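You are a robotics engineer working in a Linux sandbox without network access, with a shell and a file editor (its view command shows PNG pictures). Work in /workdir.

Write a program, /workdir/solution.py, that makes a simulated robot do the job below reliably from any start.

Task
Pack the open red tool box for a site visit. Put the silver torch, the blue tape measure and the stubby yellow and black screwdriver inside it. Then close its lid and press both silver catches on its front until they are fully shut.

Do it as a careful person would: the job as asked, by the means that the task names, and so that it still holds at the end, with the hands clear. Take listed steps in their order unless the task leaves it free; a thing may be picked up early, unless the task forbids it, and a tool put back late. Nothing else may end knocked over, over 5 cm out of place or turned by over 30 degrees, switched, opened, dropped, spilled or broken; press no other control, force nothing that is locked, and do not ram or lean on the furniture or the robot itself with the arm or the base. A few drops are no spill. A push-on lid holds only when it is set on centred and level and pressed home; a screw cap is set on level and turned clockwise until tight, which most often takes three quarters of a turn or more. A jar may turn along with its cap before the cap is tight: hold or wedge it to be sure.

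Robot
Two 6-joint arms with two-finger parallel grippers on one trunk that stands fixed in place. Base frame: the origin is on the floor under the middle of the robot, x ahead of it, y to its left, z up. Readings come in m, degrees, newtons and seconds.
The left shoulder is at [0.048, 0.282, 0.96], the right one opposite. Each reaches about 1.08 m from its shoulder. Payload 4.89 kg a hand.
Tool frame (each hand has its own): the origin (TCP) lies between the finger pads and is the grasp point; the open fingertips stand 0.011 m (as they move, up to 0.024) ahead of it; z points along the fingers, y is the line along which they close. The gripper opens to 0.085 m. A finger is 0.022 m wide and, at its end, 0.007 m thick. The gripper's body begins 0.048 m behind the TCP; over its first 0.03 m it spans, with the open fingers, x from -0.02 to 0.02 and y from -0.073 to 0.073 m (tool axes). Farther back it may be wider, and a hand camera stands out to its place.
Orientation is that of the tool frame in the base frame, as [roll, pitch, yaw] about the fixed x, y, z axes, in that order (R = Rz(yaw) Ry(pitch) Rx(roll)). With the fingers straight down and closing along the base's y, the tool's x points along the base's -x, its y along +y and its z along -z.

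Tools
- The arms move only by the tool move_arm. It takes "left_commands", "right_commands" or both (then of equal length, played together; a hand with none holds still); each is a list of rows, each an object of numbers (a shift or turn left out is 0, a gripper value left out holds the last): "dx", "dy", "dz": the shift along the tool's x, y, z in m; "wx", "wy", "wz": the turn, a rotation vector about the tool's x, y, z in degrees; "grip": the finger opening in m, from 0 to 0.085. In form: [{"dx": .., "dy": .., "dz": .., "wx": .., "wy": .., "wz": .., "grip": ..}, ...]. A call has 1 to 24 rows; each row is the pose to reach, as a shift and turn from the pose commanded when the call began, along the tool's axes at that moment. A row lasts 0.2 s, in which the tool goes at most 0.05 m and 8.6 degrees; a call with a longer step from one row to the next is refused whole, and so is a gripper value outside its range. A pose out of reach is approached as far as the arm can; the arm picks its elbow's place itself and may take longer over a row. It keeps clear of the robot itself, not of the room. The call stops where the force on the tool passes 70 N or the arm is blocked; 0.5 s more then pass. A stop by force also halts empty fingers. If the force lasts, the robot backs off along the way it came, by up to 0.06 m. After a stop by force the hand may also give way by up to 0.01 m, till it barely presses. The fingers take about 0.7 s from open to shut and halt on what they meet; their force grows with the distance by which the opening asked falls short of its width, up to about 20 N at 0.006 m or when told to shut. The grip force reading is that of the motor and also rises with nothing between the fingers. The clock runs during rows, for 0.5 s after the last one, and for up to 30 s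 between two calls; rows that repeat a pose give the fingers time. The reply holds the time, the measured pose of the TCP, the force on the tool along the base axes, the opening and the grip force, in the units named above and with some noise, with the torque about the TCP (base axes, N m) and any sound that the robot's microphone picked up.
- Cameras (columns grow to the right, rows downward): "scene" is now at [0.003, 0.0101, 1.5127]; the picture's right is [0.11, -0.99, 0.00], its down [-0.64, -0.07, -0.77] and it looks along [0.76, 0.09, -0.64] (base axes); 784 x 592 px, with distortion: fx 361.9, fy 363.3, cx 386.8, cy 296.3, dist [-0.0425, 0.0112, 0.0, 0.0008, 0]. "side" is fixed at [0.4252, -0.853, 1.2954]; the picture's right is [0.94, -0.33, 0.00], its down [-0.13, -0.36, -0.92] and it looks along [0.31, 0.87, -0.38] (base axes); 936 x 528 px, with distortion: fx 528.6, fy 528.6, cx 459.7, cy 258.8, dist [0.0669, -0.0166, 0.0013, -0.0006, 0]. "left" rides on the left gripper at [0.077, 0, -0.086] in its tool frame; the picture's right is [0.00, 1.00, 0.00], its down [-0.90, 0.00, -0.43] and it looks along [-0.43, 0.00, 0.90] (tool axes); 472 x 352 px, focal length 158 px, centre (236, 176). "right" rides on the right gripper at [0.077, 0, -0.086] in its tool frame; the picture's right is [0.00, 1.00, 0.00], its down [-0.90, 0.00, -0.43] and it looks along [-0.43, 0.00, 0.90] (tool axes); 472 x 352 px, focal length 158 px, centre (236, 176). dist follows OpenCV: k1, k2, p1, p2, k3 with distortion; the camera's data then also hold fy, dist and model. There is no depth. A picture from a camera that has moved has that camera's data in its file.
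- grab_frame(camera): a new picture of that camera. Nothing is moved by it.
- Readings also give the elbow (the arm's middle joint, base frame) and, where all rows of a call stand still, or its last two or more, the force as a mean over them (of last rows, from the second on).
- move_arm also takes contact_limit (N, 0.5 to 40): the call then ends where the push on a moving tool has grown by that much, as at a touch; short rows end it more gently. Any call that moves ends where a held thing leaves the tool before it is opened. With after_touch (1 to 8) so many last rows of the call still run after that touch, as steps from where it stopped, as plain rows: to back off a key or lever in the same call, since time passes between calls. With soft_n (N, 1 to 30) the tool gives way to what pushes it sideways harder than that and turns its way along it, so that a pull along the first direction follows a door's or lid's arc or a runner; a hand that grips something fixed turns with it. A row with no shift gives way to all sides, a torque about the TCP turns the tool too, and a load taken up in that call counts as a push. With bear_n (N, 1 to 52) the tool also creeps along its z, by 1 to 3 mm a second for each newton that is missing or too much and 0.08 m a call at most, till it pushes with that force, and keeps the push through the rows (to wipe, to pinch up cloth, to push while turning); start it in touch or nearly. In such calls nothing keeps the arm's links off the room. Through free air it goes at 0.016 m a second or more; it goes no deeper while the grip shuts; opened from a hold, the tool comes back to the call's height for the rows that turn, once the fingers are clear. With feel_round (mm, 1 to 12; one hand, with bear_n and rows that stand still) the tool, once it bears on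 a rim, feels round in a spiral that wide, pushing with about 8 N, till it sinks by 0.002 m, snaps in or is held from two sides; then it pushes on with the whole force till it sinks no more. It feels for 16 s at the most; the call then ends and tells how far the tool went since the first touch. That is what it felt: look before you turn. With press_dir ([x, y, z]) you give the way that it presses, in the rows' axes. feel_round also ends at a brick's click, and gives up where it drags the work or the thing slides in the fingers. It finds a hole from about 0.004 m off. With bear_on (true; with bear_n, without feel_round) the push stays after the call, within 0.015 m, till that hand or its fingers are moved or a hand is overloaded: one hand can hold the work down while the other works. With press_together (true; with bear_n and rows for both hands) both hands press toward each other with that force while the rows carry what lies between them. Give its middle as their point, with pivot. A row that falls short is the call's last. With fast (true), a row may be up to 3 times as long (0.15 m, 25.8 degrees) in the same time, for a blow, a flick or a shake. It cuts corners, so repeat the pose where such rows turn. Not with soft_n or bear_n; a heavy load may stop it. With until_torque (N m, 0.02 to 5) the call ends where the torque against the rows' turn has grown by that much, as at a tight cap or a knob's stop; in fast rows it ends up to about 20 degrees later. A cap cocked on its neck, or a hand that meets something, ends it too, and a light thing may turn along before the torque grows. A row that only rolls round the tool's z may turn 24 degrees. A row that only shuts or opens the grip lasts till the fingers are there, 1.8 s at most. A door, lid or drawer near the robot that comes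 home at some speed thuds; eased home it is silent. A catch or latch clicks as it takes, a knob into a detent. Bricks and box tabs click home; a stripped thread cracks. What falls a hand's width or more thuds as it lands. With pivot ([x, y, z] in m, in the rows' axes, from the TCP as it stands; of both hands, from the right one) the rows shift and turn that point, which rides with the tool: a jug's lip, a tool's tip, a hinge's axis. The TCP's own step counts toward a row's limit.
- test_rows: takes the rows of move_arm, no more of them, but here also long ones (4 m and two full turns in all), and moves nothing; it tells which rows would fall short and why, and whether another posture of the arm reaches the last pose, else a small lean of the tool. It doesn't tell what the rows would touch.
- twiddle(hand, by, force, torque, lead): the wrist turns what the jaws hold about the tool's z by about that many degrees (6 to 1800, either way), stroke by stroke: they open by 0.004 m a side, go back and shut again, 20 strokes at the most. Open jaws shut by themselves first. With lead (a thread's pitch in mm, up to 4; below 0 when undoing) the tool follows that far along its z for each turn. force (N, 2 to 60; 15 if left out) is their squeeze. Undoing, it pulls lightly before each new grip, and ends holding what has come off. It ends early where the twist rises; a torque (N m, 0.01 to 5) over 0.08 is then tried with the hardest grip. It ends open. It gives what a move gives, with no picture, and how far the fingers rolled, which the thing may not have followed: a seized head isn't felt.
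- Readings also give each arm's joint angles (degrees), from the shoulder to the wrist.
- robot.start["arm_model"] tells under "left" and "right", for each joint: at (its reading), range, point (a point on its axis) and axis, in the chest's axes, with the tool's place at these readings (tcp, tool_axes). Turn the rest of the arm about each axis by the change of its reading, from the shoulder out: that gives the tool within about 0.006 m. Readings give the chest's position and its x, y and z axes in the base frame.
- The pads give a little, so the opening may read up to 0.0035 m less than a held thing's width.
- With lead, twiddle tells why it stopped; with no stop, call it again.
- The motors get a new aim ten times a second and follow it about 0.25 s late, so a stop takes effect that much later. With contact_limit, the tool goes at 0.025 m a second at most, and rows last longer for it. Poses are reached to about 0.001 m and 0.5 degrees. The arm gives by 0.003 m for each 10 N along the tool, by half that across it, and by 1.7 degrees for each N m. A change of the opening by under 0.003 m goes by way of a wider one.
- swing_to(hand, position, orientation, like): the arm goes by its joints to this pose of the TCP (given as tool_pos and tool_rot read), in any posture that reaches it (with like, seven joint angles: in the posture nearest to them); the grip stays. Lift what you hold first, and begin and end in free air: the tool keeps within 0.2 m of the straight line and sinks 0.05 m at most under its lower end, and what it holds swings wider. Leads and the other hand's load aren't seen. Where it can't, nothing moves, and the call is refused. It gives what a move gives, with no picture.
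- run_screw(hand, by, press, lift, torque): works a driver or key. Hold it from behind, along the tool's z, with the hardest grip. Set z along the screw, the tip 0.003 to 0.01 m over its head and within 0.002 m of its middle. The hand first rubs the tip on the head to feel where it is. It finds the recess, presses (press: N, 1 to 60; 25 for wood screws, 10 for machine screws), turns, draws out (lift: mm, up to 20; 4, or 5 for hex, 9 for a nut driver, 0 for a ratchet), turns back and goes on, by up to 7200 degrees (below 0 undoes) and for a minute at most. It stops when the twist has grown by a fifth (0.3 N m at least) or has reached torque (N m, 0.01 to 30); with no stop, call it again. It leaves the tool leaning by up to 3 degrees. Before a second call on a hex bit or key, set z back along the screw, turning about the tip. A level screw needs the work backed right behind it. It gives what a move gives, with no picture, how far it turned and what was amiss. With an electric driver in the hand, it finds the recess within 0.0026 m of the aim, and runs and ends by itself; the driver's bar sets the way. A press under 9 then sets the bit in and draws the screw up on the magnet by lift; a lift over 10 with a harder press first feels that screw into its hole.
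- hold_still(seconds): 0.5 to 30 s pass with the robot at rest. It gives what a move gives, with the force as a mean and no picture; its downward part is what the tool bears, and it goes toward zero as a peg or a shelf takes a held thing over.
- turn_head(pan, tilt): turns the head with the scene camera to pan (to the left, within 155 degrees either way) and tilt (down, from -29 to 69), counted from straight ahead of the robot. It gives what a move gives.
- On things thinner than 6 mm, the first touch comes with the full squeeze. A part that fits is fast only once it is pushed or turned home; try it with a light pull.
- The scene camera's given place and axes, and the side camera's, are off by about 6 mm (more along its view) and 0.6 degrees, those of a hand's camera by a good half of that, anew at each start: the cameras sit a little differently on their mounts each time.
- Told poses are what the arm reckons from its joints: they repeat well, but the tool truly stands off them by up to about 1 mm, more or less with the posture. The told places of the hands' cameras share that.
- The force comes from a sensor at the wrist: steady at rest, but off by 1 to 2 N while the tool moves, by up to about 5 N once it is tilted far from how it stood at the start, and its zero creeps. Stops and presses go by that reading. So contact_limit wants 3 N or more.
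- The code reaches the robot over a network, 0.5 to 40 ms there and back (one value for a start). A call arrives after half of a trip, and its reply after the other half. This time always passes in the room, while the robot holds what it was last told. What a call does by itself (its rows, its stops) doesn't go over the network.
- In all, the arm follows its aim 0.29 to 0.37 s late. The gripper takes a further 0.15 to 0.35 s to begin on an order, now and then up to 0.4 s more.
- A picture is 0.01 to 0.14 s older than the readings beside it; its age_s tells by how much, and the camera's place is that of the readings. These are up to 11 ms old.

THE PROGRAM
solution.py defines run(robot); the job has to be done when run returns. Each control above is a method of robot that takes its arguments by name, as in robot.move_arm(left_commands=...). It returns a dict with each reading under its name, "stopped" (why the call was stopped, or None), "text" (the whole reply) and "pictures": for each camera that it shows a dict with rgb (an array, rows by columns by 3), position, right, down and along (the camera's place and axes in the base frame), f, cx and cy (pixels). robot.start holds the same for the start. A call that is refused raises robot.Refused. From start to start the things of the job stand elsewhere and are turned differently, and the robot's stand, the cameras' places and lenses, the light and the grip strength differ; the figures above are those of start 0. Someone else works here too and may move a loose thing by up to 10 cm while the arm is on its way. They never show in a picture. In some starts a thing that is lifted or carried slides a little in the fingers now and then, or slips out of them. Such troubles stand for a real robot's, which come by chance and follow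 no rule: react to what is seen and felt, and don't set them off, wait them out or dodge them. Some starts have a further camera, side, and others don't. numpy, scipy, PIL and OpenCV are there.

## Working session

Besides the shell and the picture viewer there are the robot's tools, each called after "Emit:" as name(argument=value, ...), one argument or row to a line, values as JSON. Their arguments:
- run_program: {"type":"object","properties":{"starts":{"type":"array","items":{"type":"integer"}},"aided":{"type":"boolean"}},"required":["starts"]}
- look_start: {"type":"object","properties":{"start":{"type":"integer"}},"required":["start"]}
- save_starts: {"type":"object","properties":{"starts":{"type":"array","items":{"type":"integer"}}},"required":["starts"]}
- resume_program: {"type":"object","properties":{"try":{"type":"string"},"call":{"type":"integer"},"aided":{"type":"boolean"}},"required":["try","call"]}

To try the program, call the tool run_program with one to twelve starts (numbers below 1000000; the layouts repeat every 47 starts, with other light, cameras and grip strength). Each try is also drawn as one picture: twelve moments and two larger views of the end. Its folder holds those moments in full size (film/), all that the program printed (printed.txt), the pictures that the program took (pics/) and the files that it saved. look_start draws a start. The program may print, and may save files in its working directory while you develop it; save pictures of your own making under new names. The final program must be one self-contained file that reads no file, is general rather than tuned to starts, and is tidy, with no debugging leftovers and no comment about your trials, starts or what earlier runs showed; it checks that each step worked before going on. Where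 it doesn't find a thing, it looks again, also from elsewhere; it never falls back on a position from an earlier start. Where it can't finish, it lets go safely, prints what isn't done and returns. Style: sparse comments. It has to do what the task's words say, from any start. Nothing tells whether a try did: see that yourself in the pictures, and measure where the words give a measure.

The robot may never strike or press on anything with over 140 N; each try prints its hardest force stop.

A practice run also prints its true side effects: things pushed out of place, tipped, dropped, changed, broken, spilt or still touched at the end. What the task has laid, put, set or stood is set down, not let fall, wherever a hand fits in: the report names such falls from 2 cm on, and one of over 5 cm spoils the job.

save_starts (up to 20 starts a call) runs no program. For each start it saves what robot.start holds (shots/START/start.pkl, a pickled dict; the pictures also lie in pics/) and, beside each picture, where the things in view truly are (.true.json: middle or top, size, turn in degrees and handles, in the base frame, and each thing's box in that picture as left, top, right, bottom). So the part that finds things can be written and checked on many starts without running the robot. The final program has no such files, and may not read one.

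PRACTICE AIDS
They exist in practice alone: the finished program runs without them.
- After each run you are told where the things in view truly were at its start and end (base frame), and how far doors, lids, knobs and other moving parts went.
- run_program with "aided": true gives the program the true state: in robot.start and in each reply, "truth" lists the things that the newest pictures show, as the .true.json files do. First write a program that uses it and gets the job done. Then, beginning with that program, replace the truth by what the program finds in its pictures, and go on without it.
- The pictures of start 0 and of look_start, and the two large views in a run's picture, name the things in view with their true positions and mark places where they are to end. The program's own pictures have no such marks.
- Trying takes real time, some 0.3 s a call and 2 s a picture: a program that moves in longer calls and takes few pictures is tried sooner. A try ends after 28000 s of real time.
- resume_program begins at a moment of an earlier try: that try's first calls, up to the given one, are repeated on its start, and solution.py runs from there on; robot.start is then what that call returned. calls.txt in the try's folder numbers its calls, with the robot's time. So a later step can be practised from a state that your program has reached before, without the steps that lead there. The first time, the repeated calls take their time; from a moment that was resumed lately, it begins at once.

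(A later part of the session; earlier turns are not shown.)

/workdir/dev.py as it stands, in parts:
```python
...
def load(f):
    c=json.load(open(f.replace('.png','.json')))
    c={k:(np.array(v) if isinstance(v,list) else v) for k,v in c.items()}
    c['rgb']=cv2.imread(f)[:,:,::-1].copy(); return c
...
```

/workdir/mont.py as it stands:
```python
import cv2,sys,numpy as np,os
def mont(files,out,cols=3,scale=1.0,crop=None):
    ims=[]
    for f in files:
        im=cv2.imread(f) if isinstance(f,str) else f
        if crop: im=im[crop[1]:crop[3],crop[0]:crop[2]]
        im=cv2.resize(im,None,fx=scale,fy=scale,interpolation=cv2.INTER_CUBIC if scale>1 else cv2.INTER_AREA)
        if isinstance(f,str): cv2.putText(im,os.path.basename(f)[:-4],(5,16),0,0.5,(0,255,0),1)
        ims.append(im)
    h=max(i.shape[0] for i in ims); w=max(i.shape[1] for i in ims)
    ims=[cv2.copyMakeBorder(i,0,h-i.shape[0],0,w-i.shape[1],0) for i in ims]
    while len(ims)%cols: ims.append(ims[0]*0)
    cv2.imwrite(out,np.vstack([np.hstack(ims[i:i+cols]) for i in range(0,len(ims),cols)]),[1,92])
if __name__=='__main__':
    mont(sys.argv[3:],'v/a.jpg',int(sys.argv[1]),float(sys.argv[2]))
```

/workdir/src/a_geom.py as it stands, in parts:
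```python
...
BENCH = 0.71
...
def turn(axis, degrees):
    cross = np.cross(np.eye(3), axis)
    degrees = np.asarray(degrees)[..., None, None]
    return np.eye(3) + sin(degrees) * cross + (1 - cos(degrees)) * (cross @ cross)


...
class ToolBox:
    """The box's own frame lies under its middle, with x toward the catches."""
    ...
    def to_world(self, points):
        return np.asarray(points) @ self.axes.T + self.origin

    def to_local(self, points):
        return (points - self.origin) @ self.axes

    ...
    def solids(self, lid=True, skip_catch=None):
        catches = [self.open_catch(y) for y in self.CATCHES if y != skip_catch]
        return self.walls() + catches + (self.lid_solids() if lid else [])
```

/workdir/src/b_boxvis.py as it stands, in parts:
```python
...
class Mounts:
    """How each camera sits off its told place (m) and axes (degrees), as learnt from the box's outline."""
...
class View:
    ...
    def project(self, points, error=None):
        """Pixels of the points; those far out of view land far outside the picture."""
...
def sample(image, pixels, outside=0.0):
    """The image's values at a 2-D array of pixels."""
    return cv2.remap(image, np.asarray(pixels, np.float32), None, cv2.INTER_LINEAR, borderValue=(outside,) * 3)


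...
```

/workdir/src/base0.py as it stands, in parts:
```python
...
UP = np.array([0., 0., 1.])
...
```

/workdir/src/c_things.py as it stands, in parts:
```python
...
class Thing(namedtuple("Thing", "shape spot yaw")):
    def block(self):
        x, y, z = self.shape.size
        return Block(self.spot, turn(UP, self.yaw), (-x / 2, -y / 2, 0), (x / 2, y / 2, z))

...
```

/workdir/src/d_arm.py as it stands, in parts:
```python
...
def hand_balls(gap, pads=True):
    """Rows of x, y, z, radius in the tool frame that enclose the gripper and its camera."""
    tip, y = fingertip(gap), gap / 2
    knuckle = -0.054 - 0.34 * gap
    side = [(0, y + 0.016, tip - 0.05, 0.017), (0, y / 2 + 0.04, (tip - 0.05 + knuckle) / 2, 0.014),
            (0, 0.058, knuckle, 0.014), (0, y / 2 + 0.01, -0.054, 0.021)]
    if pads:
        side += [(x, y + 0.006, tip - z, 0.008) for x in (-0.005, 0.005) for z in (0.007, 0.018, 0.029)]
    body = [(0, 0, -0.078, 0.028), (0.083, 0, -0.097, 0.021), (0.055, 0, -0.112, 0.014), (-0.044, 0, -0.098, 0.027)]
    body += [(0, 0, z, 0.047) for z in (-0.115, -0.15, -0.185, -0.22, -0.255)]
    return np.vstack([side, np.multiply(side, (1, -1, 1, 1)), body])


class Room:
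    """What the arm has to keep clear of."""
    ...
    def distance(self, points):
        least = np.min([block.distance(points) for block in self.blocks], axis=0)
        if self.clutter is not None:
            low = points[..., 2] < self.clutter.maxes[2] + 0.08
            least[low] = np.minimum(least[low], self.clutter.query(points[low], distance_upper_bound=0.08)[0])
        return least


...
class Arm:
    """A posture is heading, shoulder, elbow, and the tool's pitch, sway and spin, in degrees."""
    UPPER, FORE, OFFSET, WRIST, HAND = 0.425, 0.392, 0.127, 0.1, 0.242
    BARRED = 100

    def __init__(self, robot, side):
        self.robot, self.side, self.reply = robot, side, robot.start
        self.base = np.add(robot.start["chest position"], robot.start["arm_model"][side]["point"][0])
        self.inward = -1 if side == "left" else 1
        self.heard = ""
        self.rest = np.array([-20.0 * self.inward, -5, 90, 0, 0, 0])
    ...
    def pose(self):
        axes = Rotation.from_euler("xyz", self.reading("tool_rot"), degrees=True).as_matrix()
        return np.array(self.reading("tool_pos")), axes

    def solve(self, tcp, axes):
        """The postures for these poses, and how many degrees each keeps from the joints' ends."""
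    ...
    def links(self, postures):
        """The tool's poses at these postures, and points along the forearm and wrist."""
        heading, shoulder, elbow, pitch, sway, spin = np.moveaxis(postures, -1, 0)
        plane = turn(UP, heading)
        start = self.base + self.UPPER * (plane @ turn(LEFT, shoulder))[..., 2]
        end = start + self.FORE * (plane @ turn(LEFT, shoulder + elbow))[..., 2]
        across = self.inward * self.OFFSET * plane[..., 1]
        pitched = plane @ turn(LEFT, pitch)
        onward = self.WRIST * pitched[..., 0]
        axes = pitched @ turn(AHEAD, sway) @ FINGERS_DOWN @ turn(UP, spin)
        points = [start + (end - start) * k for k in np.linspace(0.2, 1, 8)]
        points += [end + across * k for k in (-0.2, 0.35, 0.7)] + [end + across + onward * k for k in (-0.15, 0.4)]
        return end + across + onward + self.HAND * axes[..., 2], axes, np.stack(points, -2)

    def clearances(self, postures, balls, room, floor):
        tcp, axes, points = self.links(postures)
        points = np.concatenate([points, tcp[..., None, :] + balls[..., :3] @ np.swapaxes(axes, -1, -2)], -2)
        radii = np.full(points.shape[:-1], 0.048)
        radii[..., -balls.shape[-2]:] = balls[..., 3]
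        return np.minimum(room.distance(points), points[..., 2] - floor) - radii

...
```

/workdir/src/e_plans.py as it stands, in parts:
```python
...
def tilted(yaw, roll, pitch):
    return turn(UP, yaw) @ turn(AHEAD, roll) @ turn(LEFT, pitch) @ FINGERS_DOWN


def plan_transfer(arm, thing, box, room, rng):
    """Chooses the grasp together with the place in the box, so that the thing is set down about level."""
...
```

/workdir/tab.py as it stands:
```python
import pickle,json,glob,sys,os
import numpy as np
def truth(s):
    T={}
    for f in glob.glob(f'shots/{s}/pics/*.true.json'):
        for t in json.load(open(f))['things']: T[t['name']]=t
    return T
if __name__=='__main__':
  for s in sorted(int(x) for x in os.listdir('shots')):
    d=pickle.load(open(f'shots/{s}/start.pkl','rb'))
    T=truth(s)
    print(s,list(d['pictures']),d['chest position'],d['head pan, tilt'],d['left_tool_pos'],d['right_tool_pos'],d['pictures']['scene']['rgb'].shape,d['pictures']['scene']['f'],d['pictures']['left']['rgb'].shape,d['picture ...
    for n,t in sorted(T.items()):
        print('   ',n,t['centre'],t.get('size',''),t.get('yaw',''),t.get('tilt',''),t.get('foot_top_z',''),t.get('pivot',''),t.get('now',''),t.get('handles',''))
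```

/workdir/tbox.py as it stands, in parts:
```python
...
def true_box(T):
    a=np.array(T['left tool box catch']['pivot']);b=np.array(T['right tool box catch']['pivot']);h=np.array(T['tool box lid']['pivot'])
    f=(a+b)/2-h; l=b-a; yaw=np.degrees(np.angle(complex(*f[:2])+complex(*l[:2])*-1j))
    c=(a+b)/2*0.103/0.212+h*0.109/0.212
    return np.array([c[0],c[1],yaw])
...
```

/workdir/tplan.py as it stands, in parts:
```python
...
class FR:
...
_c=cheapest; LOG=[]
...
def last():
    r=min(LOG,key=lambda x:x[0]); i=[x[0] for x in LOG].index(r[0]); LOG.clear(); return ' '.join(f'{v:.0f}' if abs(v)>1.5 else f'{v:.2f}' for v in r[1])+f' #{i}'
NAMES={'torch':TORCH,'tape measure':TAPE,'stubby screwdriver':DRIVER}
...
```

```bash
cd /workdir && python3 -c "
import pickle
d=pickle.load(open('shots/0/start.pkl','rb'))
import pprint
pprint.pprint(d['arm_model'],width=200)
print({k:v for k,v in d.items() if k not in ('arm_model','pictures','text')})
" && python3 mont.py 2 0.9 shots/1/pics/000_scene.png shots/1/pics/000_side.png shots/13/pics/000_scene.png shots/13/pics/000_side.png; ls shots/1/pics
```

```text
{'left': {'at': [4.87, -3.88, 0.0, 82.97, 79.1, 90.03, 4.89],
          'axis': [[0.0, 0.0, -1.0], [0.0848, 0.9964, 0.0], [0.0, 0.0, 0.0], [0.0848, 0.9964, 0.0], [-0.0848, -0.9964, 0.0], [0.9964, -0.0848, 0.0003], [-0.0003, -0.0005, 1.0]],
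          'point': [[0.06, 0.42, 0.0], [0.0483, 0.2825, 0.0], [0.0483, 0.2825, 0.0], [0.0308, 0.4155, 0.424], [0.4143, 0.3828, 0.4982], [0.4035, 0.2563, 0.4982], [0.5032, 0.2478, 0.3983]],
          'range': [[-170.0, 170.0], [-95.0, 112.0], [0.0, 0.0], [2.0, 164.0], [-66.0, 273.0], [-170.0, 170.0], [-175.0, 175.0]],
          'slides': [False, False, False, False, False, False, False],
          'tcp': [0.5032, 0.2479, 0.2562],
          'tool_axes': [[-1.0, -0.0004, -0.0003], [-0.0004, 1.0, 0.0005], [0.0003, 0.0005, -1.0]]},
 'right': {'at': [16.74, -5.74, 0.0, 84.32, 78.61, 89.99, 16.81],
           'axis': [[0.0, 0.0, 1.0], [-0.288, 0.9576, 0.0], [0.0, 0.0, 0.0], [-0.288, 0.9576, 0.0], [0.288, -0.9576, 0.0], [-0.9576, -0.288, -0.0005], [0.0004, 0.0004, -1.0]],
           'point': [[0.06, -0.42, 0.0], [0.0203, -0.2878, 0.0], [0.0203, -0.2878, 0.0], [0.0173, -0.4255, 0.4229], [0.3853, -0.3149, 0.5005], [0.3487, -0.1932, 0.5005], [0.4445, -0.1644, 0.4005]],
           'range': [[-170.0, 170.0], [-95.0, 112.0], [0.0, 0.0], [2.0, 164.0], [-66.0, 273.0], [-170.0, 170.0], [-175.0, 175.0]],
           'slides': [False, False, False, False, False, False, False],
           'tcp': [0.4445, -0.1643, 0.2585],
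           'tool_axes': [[-1.0, 0.0013, -0.0004], [0.0013, 1.0, 0.0004], [0.0004, 0.0004, -1.0]]}}
{'stopped': None, 'clock': 0.0, 'left_tool_pos': [0.5033, 0.2478, 1.2161], 'left_tool_rot': [-180.0, 0.0, -180.0], 'left_ft_force': [0.0, 0.0, 0.0], 'left_moment': [0.0, 0.0, 0.0], 'left_finger_gap': 0.0852, 'left_grasp_force': 0.1, 'left_joint angles': [4.9, -3.9, 0.0, 83.0, 79.1, 90.0, 4.9], 'left_elbow': [0.0309, 0.415, 1.3839], 'right_tool_pos': [0.4445, -0.1646, 1.2185], 'right_tool_rot': [-180.0, 0.0, 179.9], 'right_ft_force': [0.0, 0.0, 0.0], 'right_moment': [0.0, 0.0, 0.0], 'right_finger_gap': 0.0852, 'right_grasp_force': 0.1, 'right_joint angles': [16.7, -5.7, 0.0, 84.3, 78.6, 90.0, 16.8], 'right_elbow': [0.0171, -0.4261, 1.3831], 'chest position': [0.0001, 0.0001, 0.9601], 'chest axes': [[1.0, -0.0002, 0.0], [0.0002, 1.0, 0.0], [0.0, 0.0, 1.0]], 'head pan, tilt': [6.5, 39.9]}
000_left.json
000_left.png
000_left.true.json
000_right.json
000_right.png
000_right.true.json
000_scene.json
000_scene.png
000_scene.true.json
000_side.json
000_side.png
000_side.true.json
```

View /workdir/v/a.jpg

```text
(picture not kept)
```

```bash
cd /workdir && export OMP_NUM_THREADS=1 && python3 - <<'E'
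import re
p='src/d_arm.py'; s=open(p).read()
s=s.replace("0.425, 0.392, 0.127, 0.1, 0.242","0.425, 0.392, 0.134, 0.1, 0.242")
open(p,'w').write(s)
E
python3 tplan.py k 0 1 2
cat > tdiag.py <<'E'
from tplan import *
for s in map(int,sys.argv[1:]):
    d=pickle.load(open(f'shots/{s}/start.pkl','rb')); T=truth(s); box=ToolBox(true_box(T)); rng=np.random.default_rng(0)
    arms=[Arm(FR(d),x) for x in ('left','right')]
    th={n:Thing(sh,np.array([*T[n]['centre'][:2],BENCH]),T[n]['yaw']) for n,sh in NAMES.items()}
    print(s,box.pose)
    for n in th:
        room=Room(box.solids()+[t.block() for k,t in th.items() if k!=n],[])
        o=f'  {n[:5]} {th[n].spot[:2]} {th[n].yaw:.0f} local {box.to_local(th[n].spot)[:2]}'
        for a in arms:
            v,p=plan_transfer(a,th[n],box,room,rng)
            hand=np.vstack([hand_balls(p.gap),p.load])
            o+=f'\n     {a.side} {v:.1f} [{last()}]'
            for nm,(tcp,axes) in (('g',p.grasp),('a',p.above),('p',p.place),('o',p.over)):
                q,sl=a.solve(tcp,axes); c=a.clearances(q,hand,room,BENCH-0.025)
                o+=f' {nm}: sl {sl:.0f} c {c.min()*1e3:.0f}@{c.argmin()}'
        print(o)
E
python3 tdiag.py 1 9 12 13 17 7
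```

```text
[-4.88 -3.87 83.   -0.   -0.   -4.88] [4.9, -3.9, 0.0, 83.0, 79.1, 90.0, 4.9] [-0.  0.  0.] 1.1102230246251565e-16
[16.71 -5.76 84.35  0.   -0.   16.81] [16.7, -5.7, 0.0, 84.3, 78.6, 90.0, 16.8] [0. 0. 0.] 2.7321894746634712e-17
0 yaw 180 0.0s
[-11.19   1.75  82.06  -0.    -0.   -11.19] [11.2, 1.7, 0.0, 82.1, 83.8, 90.0, 11.2] [0. 0. 0.] 1.4465419733147045e-17
[ 5.47 -3.55 84.2  -0.    0.    5.57] [5.5, -3.5, 0.0, 84.1, 80.6, 90.0, 5.6] [0. 0. 0.] 4.9873299934333204e-18
1 yaw 84 0.0s
[-23.56 -10.21  77.4   -0.09   0.04 -23.56] [23.5, -10.2, 0.0, 77.4, 67.3, 90.0, 23.5] [ 0. -0. -0.] 8.348447456760301e-18
[17.85 -3.89 79.43  0.   -0.   17.95] [17.8, -3.9, 0.0, 79.4, 75.5, 90.0, 17.9] [0. 0. 0.] 1.1102230246251565e-16
2 yaw 180 0.0s
1 [ 0.7  -0.01 84.48]
  torch [ 0.7  -0.28] -143 local [-0.28 -0.03]
     left 184.8 [-8 -7 -0.00 -0.02 22 1.23 0.70 -0.04 #1] g: sl 0 c -48@9 a: sl 7 c -36@9 p: sl 32 c 25@47 o: sl 32 c 60@42
     right 121.7 [15 -16 -0.00 0.13 50 -6 10 0.07 #0] g: sl 33 c 20@47 a: sl 36 c 27@47 p: sl 53 c -4@4 o: sl 48 c 34@47
  tape  [ 0.59 -0.32] 94 local [-0.32  0.09]
     left 155.9 [42 22 -0.03 0.04 -150 0.12 -3 0.66 #1] g: sl -99 c -21@5 a: sl -140 c 2@5 p: sl 41 c 22@44 o: sl 14 c 65@42
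     right 229.3 [39 18 -0.04 0.12 -119 -11 -2 0.00 #1] g: sl 13 c -3@17 a: sl 13 c 45@44 p: sl 50 c 1@4 o: sl 46 c 38@44
  stubb [0.73 0.55] 117 local [0.55 0.03]
     left 0.1 [0.27 -0.55 -0.01 0.00 -34 -0.39 0.07 0.40 #0] g: sl 49 c 22@42 a: sl 51 c 107@42 p: sl 53 c 26@43 o: sl 56 c 69@23
     right 240.9 [17 11 -0.03 0.11 -51 22 0.85 0.15 #1] g: sl -149 c 25@42 a: sl -129 c 41@0 p: sl 54 c -2@4 o: sl 51 c 62@45
9 [ 0.75  0.04 86.  ]
  torch [ 0.7  -0.17] -157 local [-0.21  0.03]
     left 153.7 [-30 -12 0.01 0.01 162 12 8 0.02 #1] g: sl 43 c -32@10 a: sl 52 c -6@9 p: sl 51 c 19@42 o: sl 54 c 65@25
     right 122.7 [34 -7 0.02 0.08 186 -15 -2 0.33 #0] g: sl 1 c 20@47 a: sl 3 c 33@34 p: sl 16 c -2@9 o: sl 16 c 7@9
  tape  [ 0.78 -0.41] -171 local [-0.45 -0.07]
     left 124.8 [50 -8 -0.02 0.07 18 3 -1.12 -0.13 #0] g: sl -109 c 8@4 a: sl -90 c 41@4 p: sl 21 c 23@42 o: sl 16 c 54@30
     right 115.7 [29 0.23 -0.01 0.11 -54 7 5 -0.08 #1] g: sl 36 c 19@42 a: sl 15 c 93@42 p: sl 40 c -0@38 o: sl 40 c 56@44
  stubb [0.71 0.65] 62 local [0.6  0.07]
     left 0.1 [-1.04 0.16 0.01 0.01 154 0.20 -0.12 0.56 #1] g: sl 22 c 22@42 a: sl 21 c 107@42 p: sl 50 c 26@43 o: sl 49 c 68@23
     right 248.1 [31 -0.86 -0.03 0.09 -48 12 -2 0.25 #1] g: sl -167 c 21@6 a: sl -125 c 74@6 p: sl 43 c -6@4 o: sl 44 c 65@45
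12 [ 0.81  0.02 80.65]
  torch [ 0.7  -0.28] 58 local [-0.31  0.06]
     left 116.9 [-38 -9 -0.01 0.02 -22 -2 7 0.12 #0] g: sl -52 c 14@5 a: sl -64 c 42@8 p: sl 50 c 16@47 o: sl 54 c 63@47
     right 120.1 [31 8 -0.00 0.08 48 16 -4 0.44 #1] g: sl 25 c 20@47 a: sl 19 c 92@47 p: sl 16 c -1@38 o: sl 16 c 22@9
  tape  [ 0.8  -0.42] 65 local [-0.44 -0.06]
     left 142.2 [39 7 0.01 0.05 11 1.26 -4 0.25 #1] g: sl -226 c 15@13 a: sl -251 c 39@8 p: sl 19 c 22@44 o: sl 20 c 61@15
     right 120.2 [28 3 -0.01 0.11 -61 3 7 -0.15 #1] g: sl 47 c 19@42 a: sl 46 c 94@42 p: sl 40 c -4@5 o: sl 40 c 57@44
  stubb [0.83 0.36] 79 local [0.34 0.04]
     left 0.1 [-0.75 0.16 0.01 -0.01 139 0.59 0.10 1.40 #1] g: sl 51 c 22@42 a: sl 57 c 107@42 p: sl 26 c 26@42 o: sl 17 c 66@23
     right 257.5 [13 13 -0.01 0.14 -147 -25 -7 0.01 #1] g: sl -73 c -2@36 a: sl -55 c 21@3 p: sl 45 c -10@36 o: sl 38 c 42@45
13 [  0.76   0.06 -88.48]
  torch [ 0.77 -0.25] 113 local [ 0.31 -0.  ]
     left 112.9 [24 8 -0.01 -0.12 -48 13 0.52 0.03 #0] g: sl 16 c 17@1 a: sl 23 c 20@2 p: sl 52 c 3@38 o: sl 49 c 34@42
     right 0.3 [2 0.24 -0.00 -0.01 -18 0.02 -0.46 0.10 #0] g: sl 56 c 20@47 a: sl 60 c 79@47 p: sl 36 c 25@47 o: sl 27 c 65@14
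  tape  [ 0.75 -0.56] 122 local [ 0.62 -0.03]
     left 130.4 [33 -10 -0.03 -0.09 -110 -4 0.63 -0.14 #0] g: sl -135 c 29@42 a: sl -93 c 89@42 p: sl 41 c 6@8 o: sl 41 c 34@42
     right 0.6 [-0.14 0.08 0.00 0.01 147 0.07 0.00 1.10 #0] g: sl 25 c 19@42 a: sl 25 c 104@42 p: sl 32 c 23@44 o: sl 21 c 75@42
  stubb [0.8  0.28] -168 local [-0.22  0.04]
     left 112.6 [16 -8 -0.02 -0.10 42 -20 0.83 -0.23 #1] g: sl 42 c 22@42 a: sl 33 c 32@34 p: sl 52 c 3@38 o: sl 52 c 41@45
     right 210.1 [30 6 -0.01 0.11 -194 -5 -2 1.15 #0] g: sl -37 c -48@11 a: sl -14 c -48@11 p: sl 24 c 21@25 o: sl 30 c 52@24
17 [  0.75   0.07 -74.15]
  torch [ 0.66 -0.27] 85 local [ 0.3  -0.19]
     left 126.6 [22 -8 0.00 -0.11 -25 18 -1.08 -0.45 #0] g: sl 40 c 20@47 a: sl 48 c 21@47 p: sl 49 c -9@4 o: sl 50 c 19@42
     right 0.3 [0.15 -0.18 -0.01 0.01 -129 0.37 0.04 -0.48 #1] g: sl 35 c 20@47 a: sl 37 c 52@47 p: sl 32 c 24@47 o: sl 23 c 48@42
  tape  [ 0.81 -0.29] 32 local [ 0.37 -0.05]
     left 225.5 [21 18 -0.01 -0.14 -200 18 -0.54 0.09 #1] g: sl -36 c 21@42 a: sl -11 c 58@0 p: sl 52 c -3@4 o: sl 45 c 48@44
     right 0.6 [-0.42 0.19 -0.01 -0.02 -18 -1.14 0.04 1.06 #1] g: sl 22 c 19@42 a: sl 22 c 104@42 p: sl 33 c 23@42 o: sl 33 c 74@42
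  stubb [0.68 0.46] -34 local [-0.4   0.03]
     left 123.9 [20 -10 -0.00 -0.14 -121 -25 -0.56 0.15 #0] g: sl 52 c 22@42 a: sl 61 c 101@42 p: sl 50 c -8@4 o: sl 42 c 48@45
     right 123.9 [33 -6 -0.00 -0.10 194 -0.41 -7 -0.32 #1] g: sl -127 c 16@5 a: sl -128 c 37@8 p: sl 19 c 24@25 o: sl 16 c 44@45
7 [ 0.76  0.13 -4.51]
  torch [ 0.71 -0.24] -23 local [-0.02 -0.37]
     left 116.9 [-50 1.49 -0.01 -0.03 -119 7 7 0.50 #0] g: sl 34 c -5@8 a: sl 46 c 30@8 p: sl 34 c 16@47 o: sl 35 c 63@34
     right 0.7 [-5 -0.24 -0.01 -0.04 -63 7 -1.11 -0.37 #1] g: sl 15 c 20@47 a: sl 15 c 105@47 p: sl 26 c 23@47 o: sl 18 c 40@42
  tape  [ 0.81 -0.45] -18 local [ 0.1  -0.57]
     left 119.3 [-49 -0.59 -0.02 0.01 -119 -0.14 2 0.08 #0] g: sl -100 c 21@5 a: sl -53 c 37@5 p: sl 34 c 23@44 o: sl 35 c 59@27
     right 0.9 [3 0.38 -0.00 -0.05 57 7 -1.28 0.33 #0] g: sl 53 c 19@42 a: sl 56 c 104@42 p: sl 29 c 23@42 o: sl 14 c 75@44
  stubb [0.65 0.6 ] 17 local [-0.14  0.47]
     left 0.8 [20 -1.12 -0.01 0.10 47 4 0.43 -0.41 #0] g: sl 50 c 22@42 a: sl 58 c 102@42 p: sl 53 c 24@36 o: sl 54 c 38@20
     right 122.7 [-34 5 -0.03 0.01 107 8 6 0.02 #0] g: sl -128 c 32@42 a: sl -95 c 54@8 p: sl 34 c 25@43 o: sl 27 c 55@17
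```

```bash
cd /workdir && export OMP_NUM_THREADS=1 && python3 - <<'E'
p='src/d_arm.py'; s=open(p).read()
s=s.replace("[(0, 0, z, 0.047) for z in (-0.115, -0.15, -0.185, -0.22, -0.255)]","[(0, 0, z, 0.043) for z in (-0.115, -0.145, -0.175, -0.205, -0.235, -0.262)]")
s=s.replace("np.full(points.shape[:-1], 0.048)","np.full(points.shape[:-1], 0.043)")
s=s.replace("np.linspace(0.2, 1, 8)","np.linspace(0.15, 1, 12)").replace("(-0.2, 0.35, 0.7)","(-0.13, 0.3, 0.55, 0.8)").replace("(-0.15, 0.4)","(-0.2, 0.1, 0.4, 0.7)")
open(p,'w').write(s)
E
cat > tdiag2.py <<'E'
from tplan import *
for s in map(int,sys.argv[1:]):
    d=pickle.load(open(f'shots/{s}/start.pkl','rb')); T=truth(s); box=ToolBox(true_box(T)); rng=np.random.default_rng(0)
    a=Arm(FR(d),'right' if box.pose[2]>0 else 'left')
    room=Room(box.solids(),[])
    o=f'{s} {box.pose}'
    for sh in (TORCH,TAPE) if a.side=='right' else (DRIVER,):
      for P in (10,30,55):
        def cost(rows):
            pitch,roll,x,y,yaw=rows.T
            axes=tilted(yaw,roll,pitch); spot=box.to_world(np.column_stack([x,y,np.full(len(x),.004)]))
            tcp=spot+turn(UP,yaw)@sh.hold-0.008*axes[...,2]
            q,sl=a.solve(tcp,axes); c=a.clearances(q,hand_balls(sh.width+0.012),room,0.5).min(1)
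            B=np.array(sh.balls); pts=spot[:,None]+B[:,:3]@np.swapaxes(turn(UP,yaw),1,2)
            c=np.minimum(c,(room.distance(pts)-B[:,3]).min(1)+0.008)
            return -c+(sl<2)
        v,r=_c(cost,(-P,-22,-.08,-.18,-180),(P,22,.08,.18,180),rng,12000)
        o+=f'\n   {sh.name[:5]} P{P}: {-v*1e3:.0f} mm {r}'
    print(o,flush=True)
E
python3 tdiag2.py 1 9 12 23 27 31 13 17 22 29
```

```text
Traceback (most recent call last):
  File "/workdir/tdiag2.py", line 17, in <module>
    v,r=_c(cost,(-P,-22,-.08,-.18,-180),(P,22,.08,.18,180),rng,12000)
        ^^
NameError: name '_c' is not defined
```

```bash
cd /workdir && export OMP_NUM_THREADS=1 && sed -i 's/v,r=_c(/v,r=cheapest(/' tdiag2.py && (python3 tdiag2.py 1 9 12 23 > v/o1.txt & python3 tdiag2.py 27 31 13 17 22 29 > v/o2.txt; wait; cat v/o1.txt v/o2.txt)
```

```text
1 [ 0.7  -0.01 84.48]
   torch P10: -2 mm [  9.71  22.     0.01   0.13 137.74]
   torch P30: 0 mm [ 28.82 -14.02  -0.02   0.14  51.56]
   torch P55: 3 mm [ 31.9  -15.35  -0.     0.08 180.  ]
   tape  P10: 7 mm [ 10.   -22.    -0.     0.15  24.16]
   tape  P30: 11 mm [ 25.7  -18.83  -0.02   0.15  34.2 ]
   tape  P55: 11 mm [ 25.32 -19.15  -0.02   0.15  33.26]
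9 [ 0.75  0.04 86.  ]
   torch P10: -3 mm [ -7.67 -21.18  -0.04   0.1   83.11]
   torch P30: 2 mm [ 26.44 -22.    -0.01   0.08 163.79]
   torch P55: 3 mm [  34.25   -9.61   -0.      0.07 -171.38]
   tape  P10: 2 mm [  9.57 -22.     0.     0.15  26.19]
   tape  P30: 3 mm [ 28.09  19.8   -0.02   0.13 126.09]
   tape  P55: 6 mm [  29.2    17.35   -0.      0.09 -129.45]
12 [ 0.81  0.02 80.65]
   torch P10: -3 mm [ -7.34 -22.    -0.04   0.1   76.86]
   torch P30: 2 mm [ 30.   -21.54  -0.01   0.07 163.11]
   torch P55: 2 mm [ 33.18 -11.99  -0.     0.08 180.  ]
   tape  P10: 1 mm [ -5.99  22.    -0.01   0.13 -37.43]
   tape  P30: 5 mm [  30.     16.58    0.01    0.09 -127.83]
   tape  P55: 5 mm [  31.2    19.04    0.01    0.08 -128.34]
23 [ 0.7  -0.03 80.65]
   torch P10: -3 mm [  9.99  21.18   0.01   0.13 135.32]
   torch P30: 2 mm [ 30.   -20.53  -0.01   0.07 164.69]
   torch P55: 0 mm [ 25.3   21.11  -0.02   0.14 110.2 ]
   tape  P10: 6 mm [ 10.   -22.    -0.     0.15  20.76]
   tape  P30: 11 mm [ 25.99 -18.87  -0.02   0.15  29.04]
   tape  P55: 11 mm [ 25.52 -19.23  -0.02   0.15  30.92]
27 [ 0.8   0.05 92.86]
   torch P10: 1 mm [ 10.    22.    -0.     0.11 178.68]
   torch P30: 8 mm [  30.      8.     -0.01    0.08 -138.95]
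   torch P55: 9 mm [  32.67    8.91   -0.01    0.07 -140.2 ]
   tape  P10: 9 mm [  9.88 -22.    -0.01   0.15  25.85]
   tape  P30: 13 mm [ 30.    13.47  -0.02   0.11 135.57]
   tape  P55: 13 mm [ 31.84  12.51  -0.03   0.11 130.46]
31 [ 0.76  0.02 89.37]
   torch P10: -3 mm [  7.35 -21.26  -0.     0.16   5.73]
   torch P30: 6 mm [  29.38   12.68   -0.02    0.08 -140.84]
   torch P55: 6 mm [ 29.18 -19.18  -0.     0.07 173.63]
   tape  P10: 7 mm [ 10.   -22.    -0.     0.15  29.04]
   tape  P30: 10 mm [ 30.    14.82  -0.02   0.11 128.69]
   tape  P55: 11 mm [ 41.33  11.46  -0.05   0.1  127.6 ]
13 [  0.76   0.06 -88.48]
   screw P10: 6 mm [   9.9   -22.      0.     -0.14 -152.44]
   screw P30: 10 mm [ 30.    -9.82  -0.02  -0.09 141.97]
   screw P55: 10 mm [ 31.22 -11.29  -0.03  -0.08 144.75]
17 [  0.75   0.07 -74.15]
   screw P10: -3 mm [ -8.02  22.    -0.02  -0.1  -69.37]
   screw P30: 1 mm [  28.18   21.73   -0.01   -0.1  -154.59]
   screw P55: -5 mm [-55.     0.92   0.08  -0.18  83.73]
22 [  0.7    0.09 -74.05]
   screw P10: -0 mm [   9.97  -22.      0.02   -0.16 -123.97]
   screw P30: 2 mm [  27.59  -21.85   -0.01   -0.15 -101.09]
   screw P55: 2 mm [  27.13  -21.82   -0.01   -0.15 -103.21]
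29 [  0.82   0.11 -78.58]
   screw P10: 0 mm [  5.16 -22.    -0.03  -0.1   79.8 ]
   screw P30: 6 mm [ 30.   -13.33  -0.03  -0.09 148.72]
   screw P55: 6 mm [ 32.56 -10.51  -0.03  -0.09 152.88]
```

```bash
cd /workdir && export OMP_NUM_THREADS=1 && cat > tortho.py <<'E'
from tbox import *
from mont import mont
ims=[]
X,Y=np.meshgrid(np.arange(1.15,0.3,-0.003),np.arange(0.95,-0.95,-0.003),indexing='ij')
P=np.stack([X,Y,X*0+BENCH],-1)
for s in map(int,sys.argv[1:]):
    d=pickle.load(open(f'shots/{s}/start.pkl','rb')); m=Mounts(['scene','left','right'])
    for n in ('scene','left','right'):
        v=View(n,d['pictures'][n],m); ims.append(sample(v.rgb,v.project(P))[:,:,::-1].astype(np.uint8))
mont(ims,'v/a.jpg',3,1)
E
python3 tortho.py 1 12 17 28
```

```text
(no output)
```

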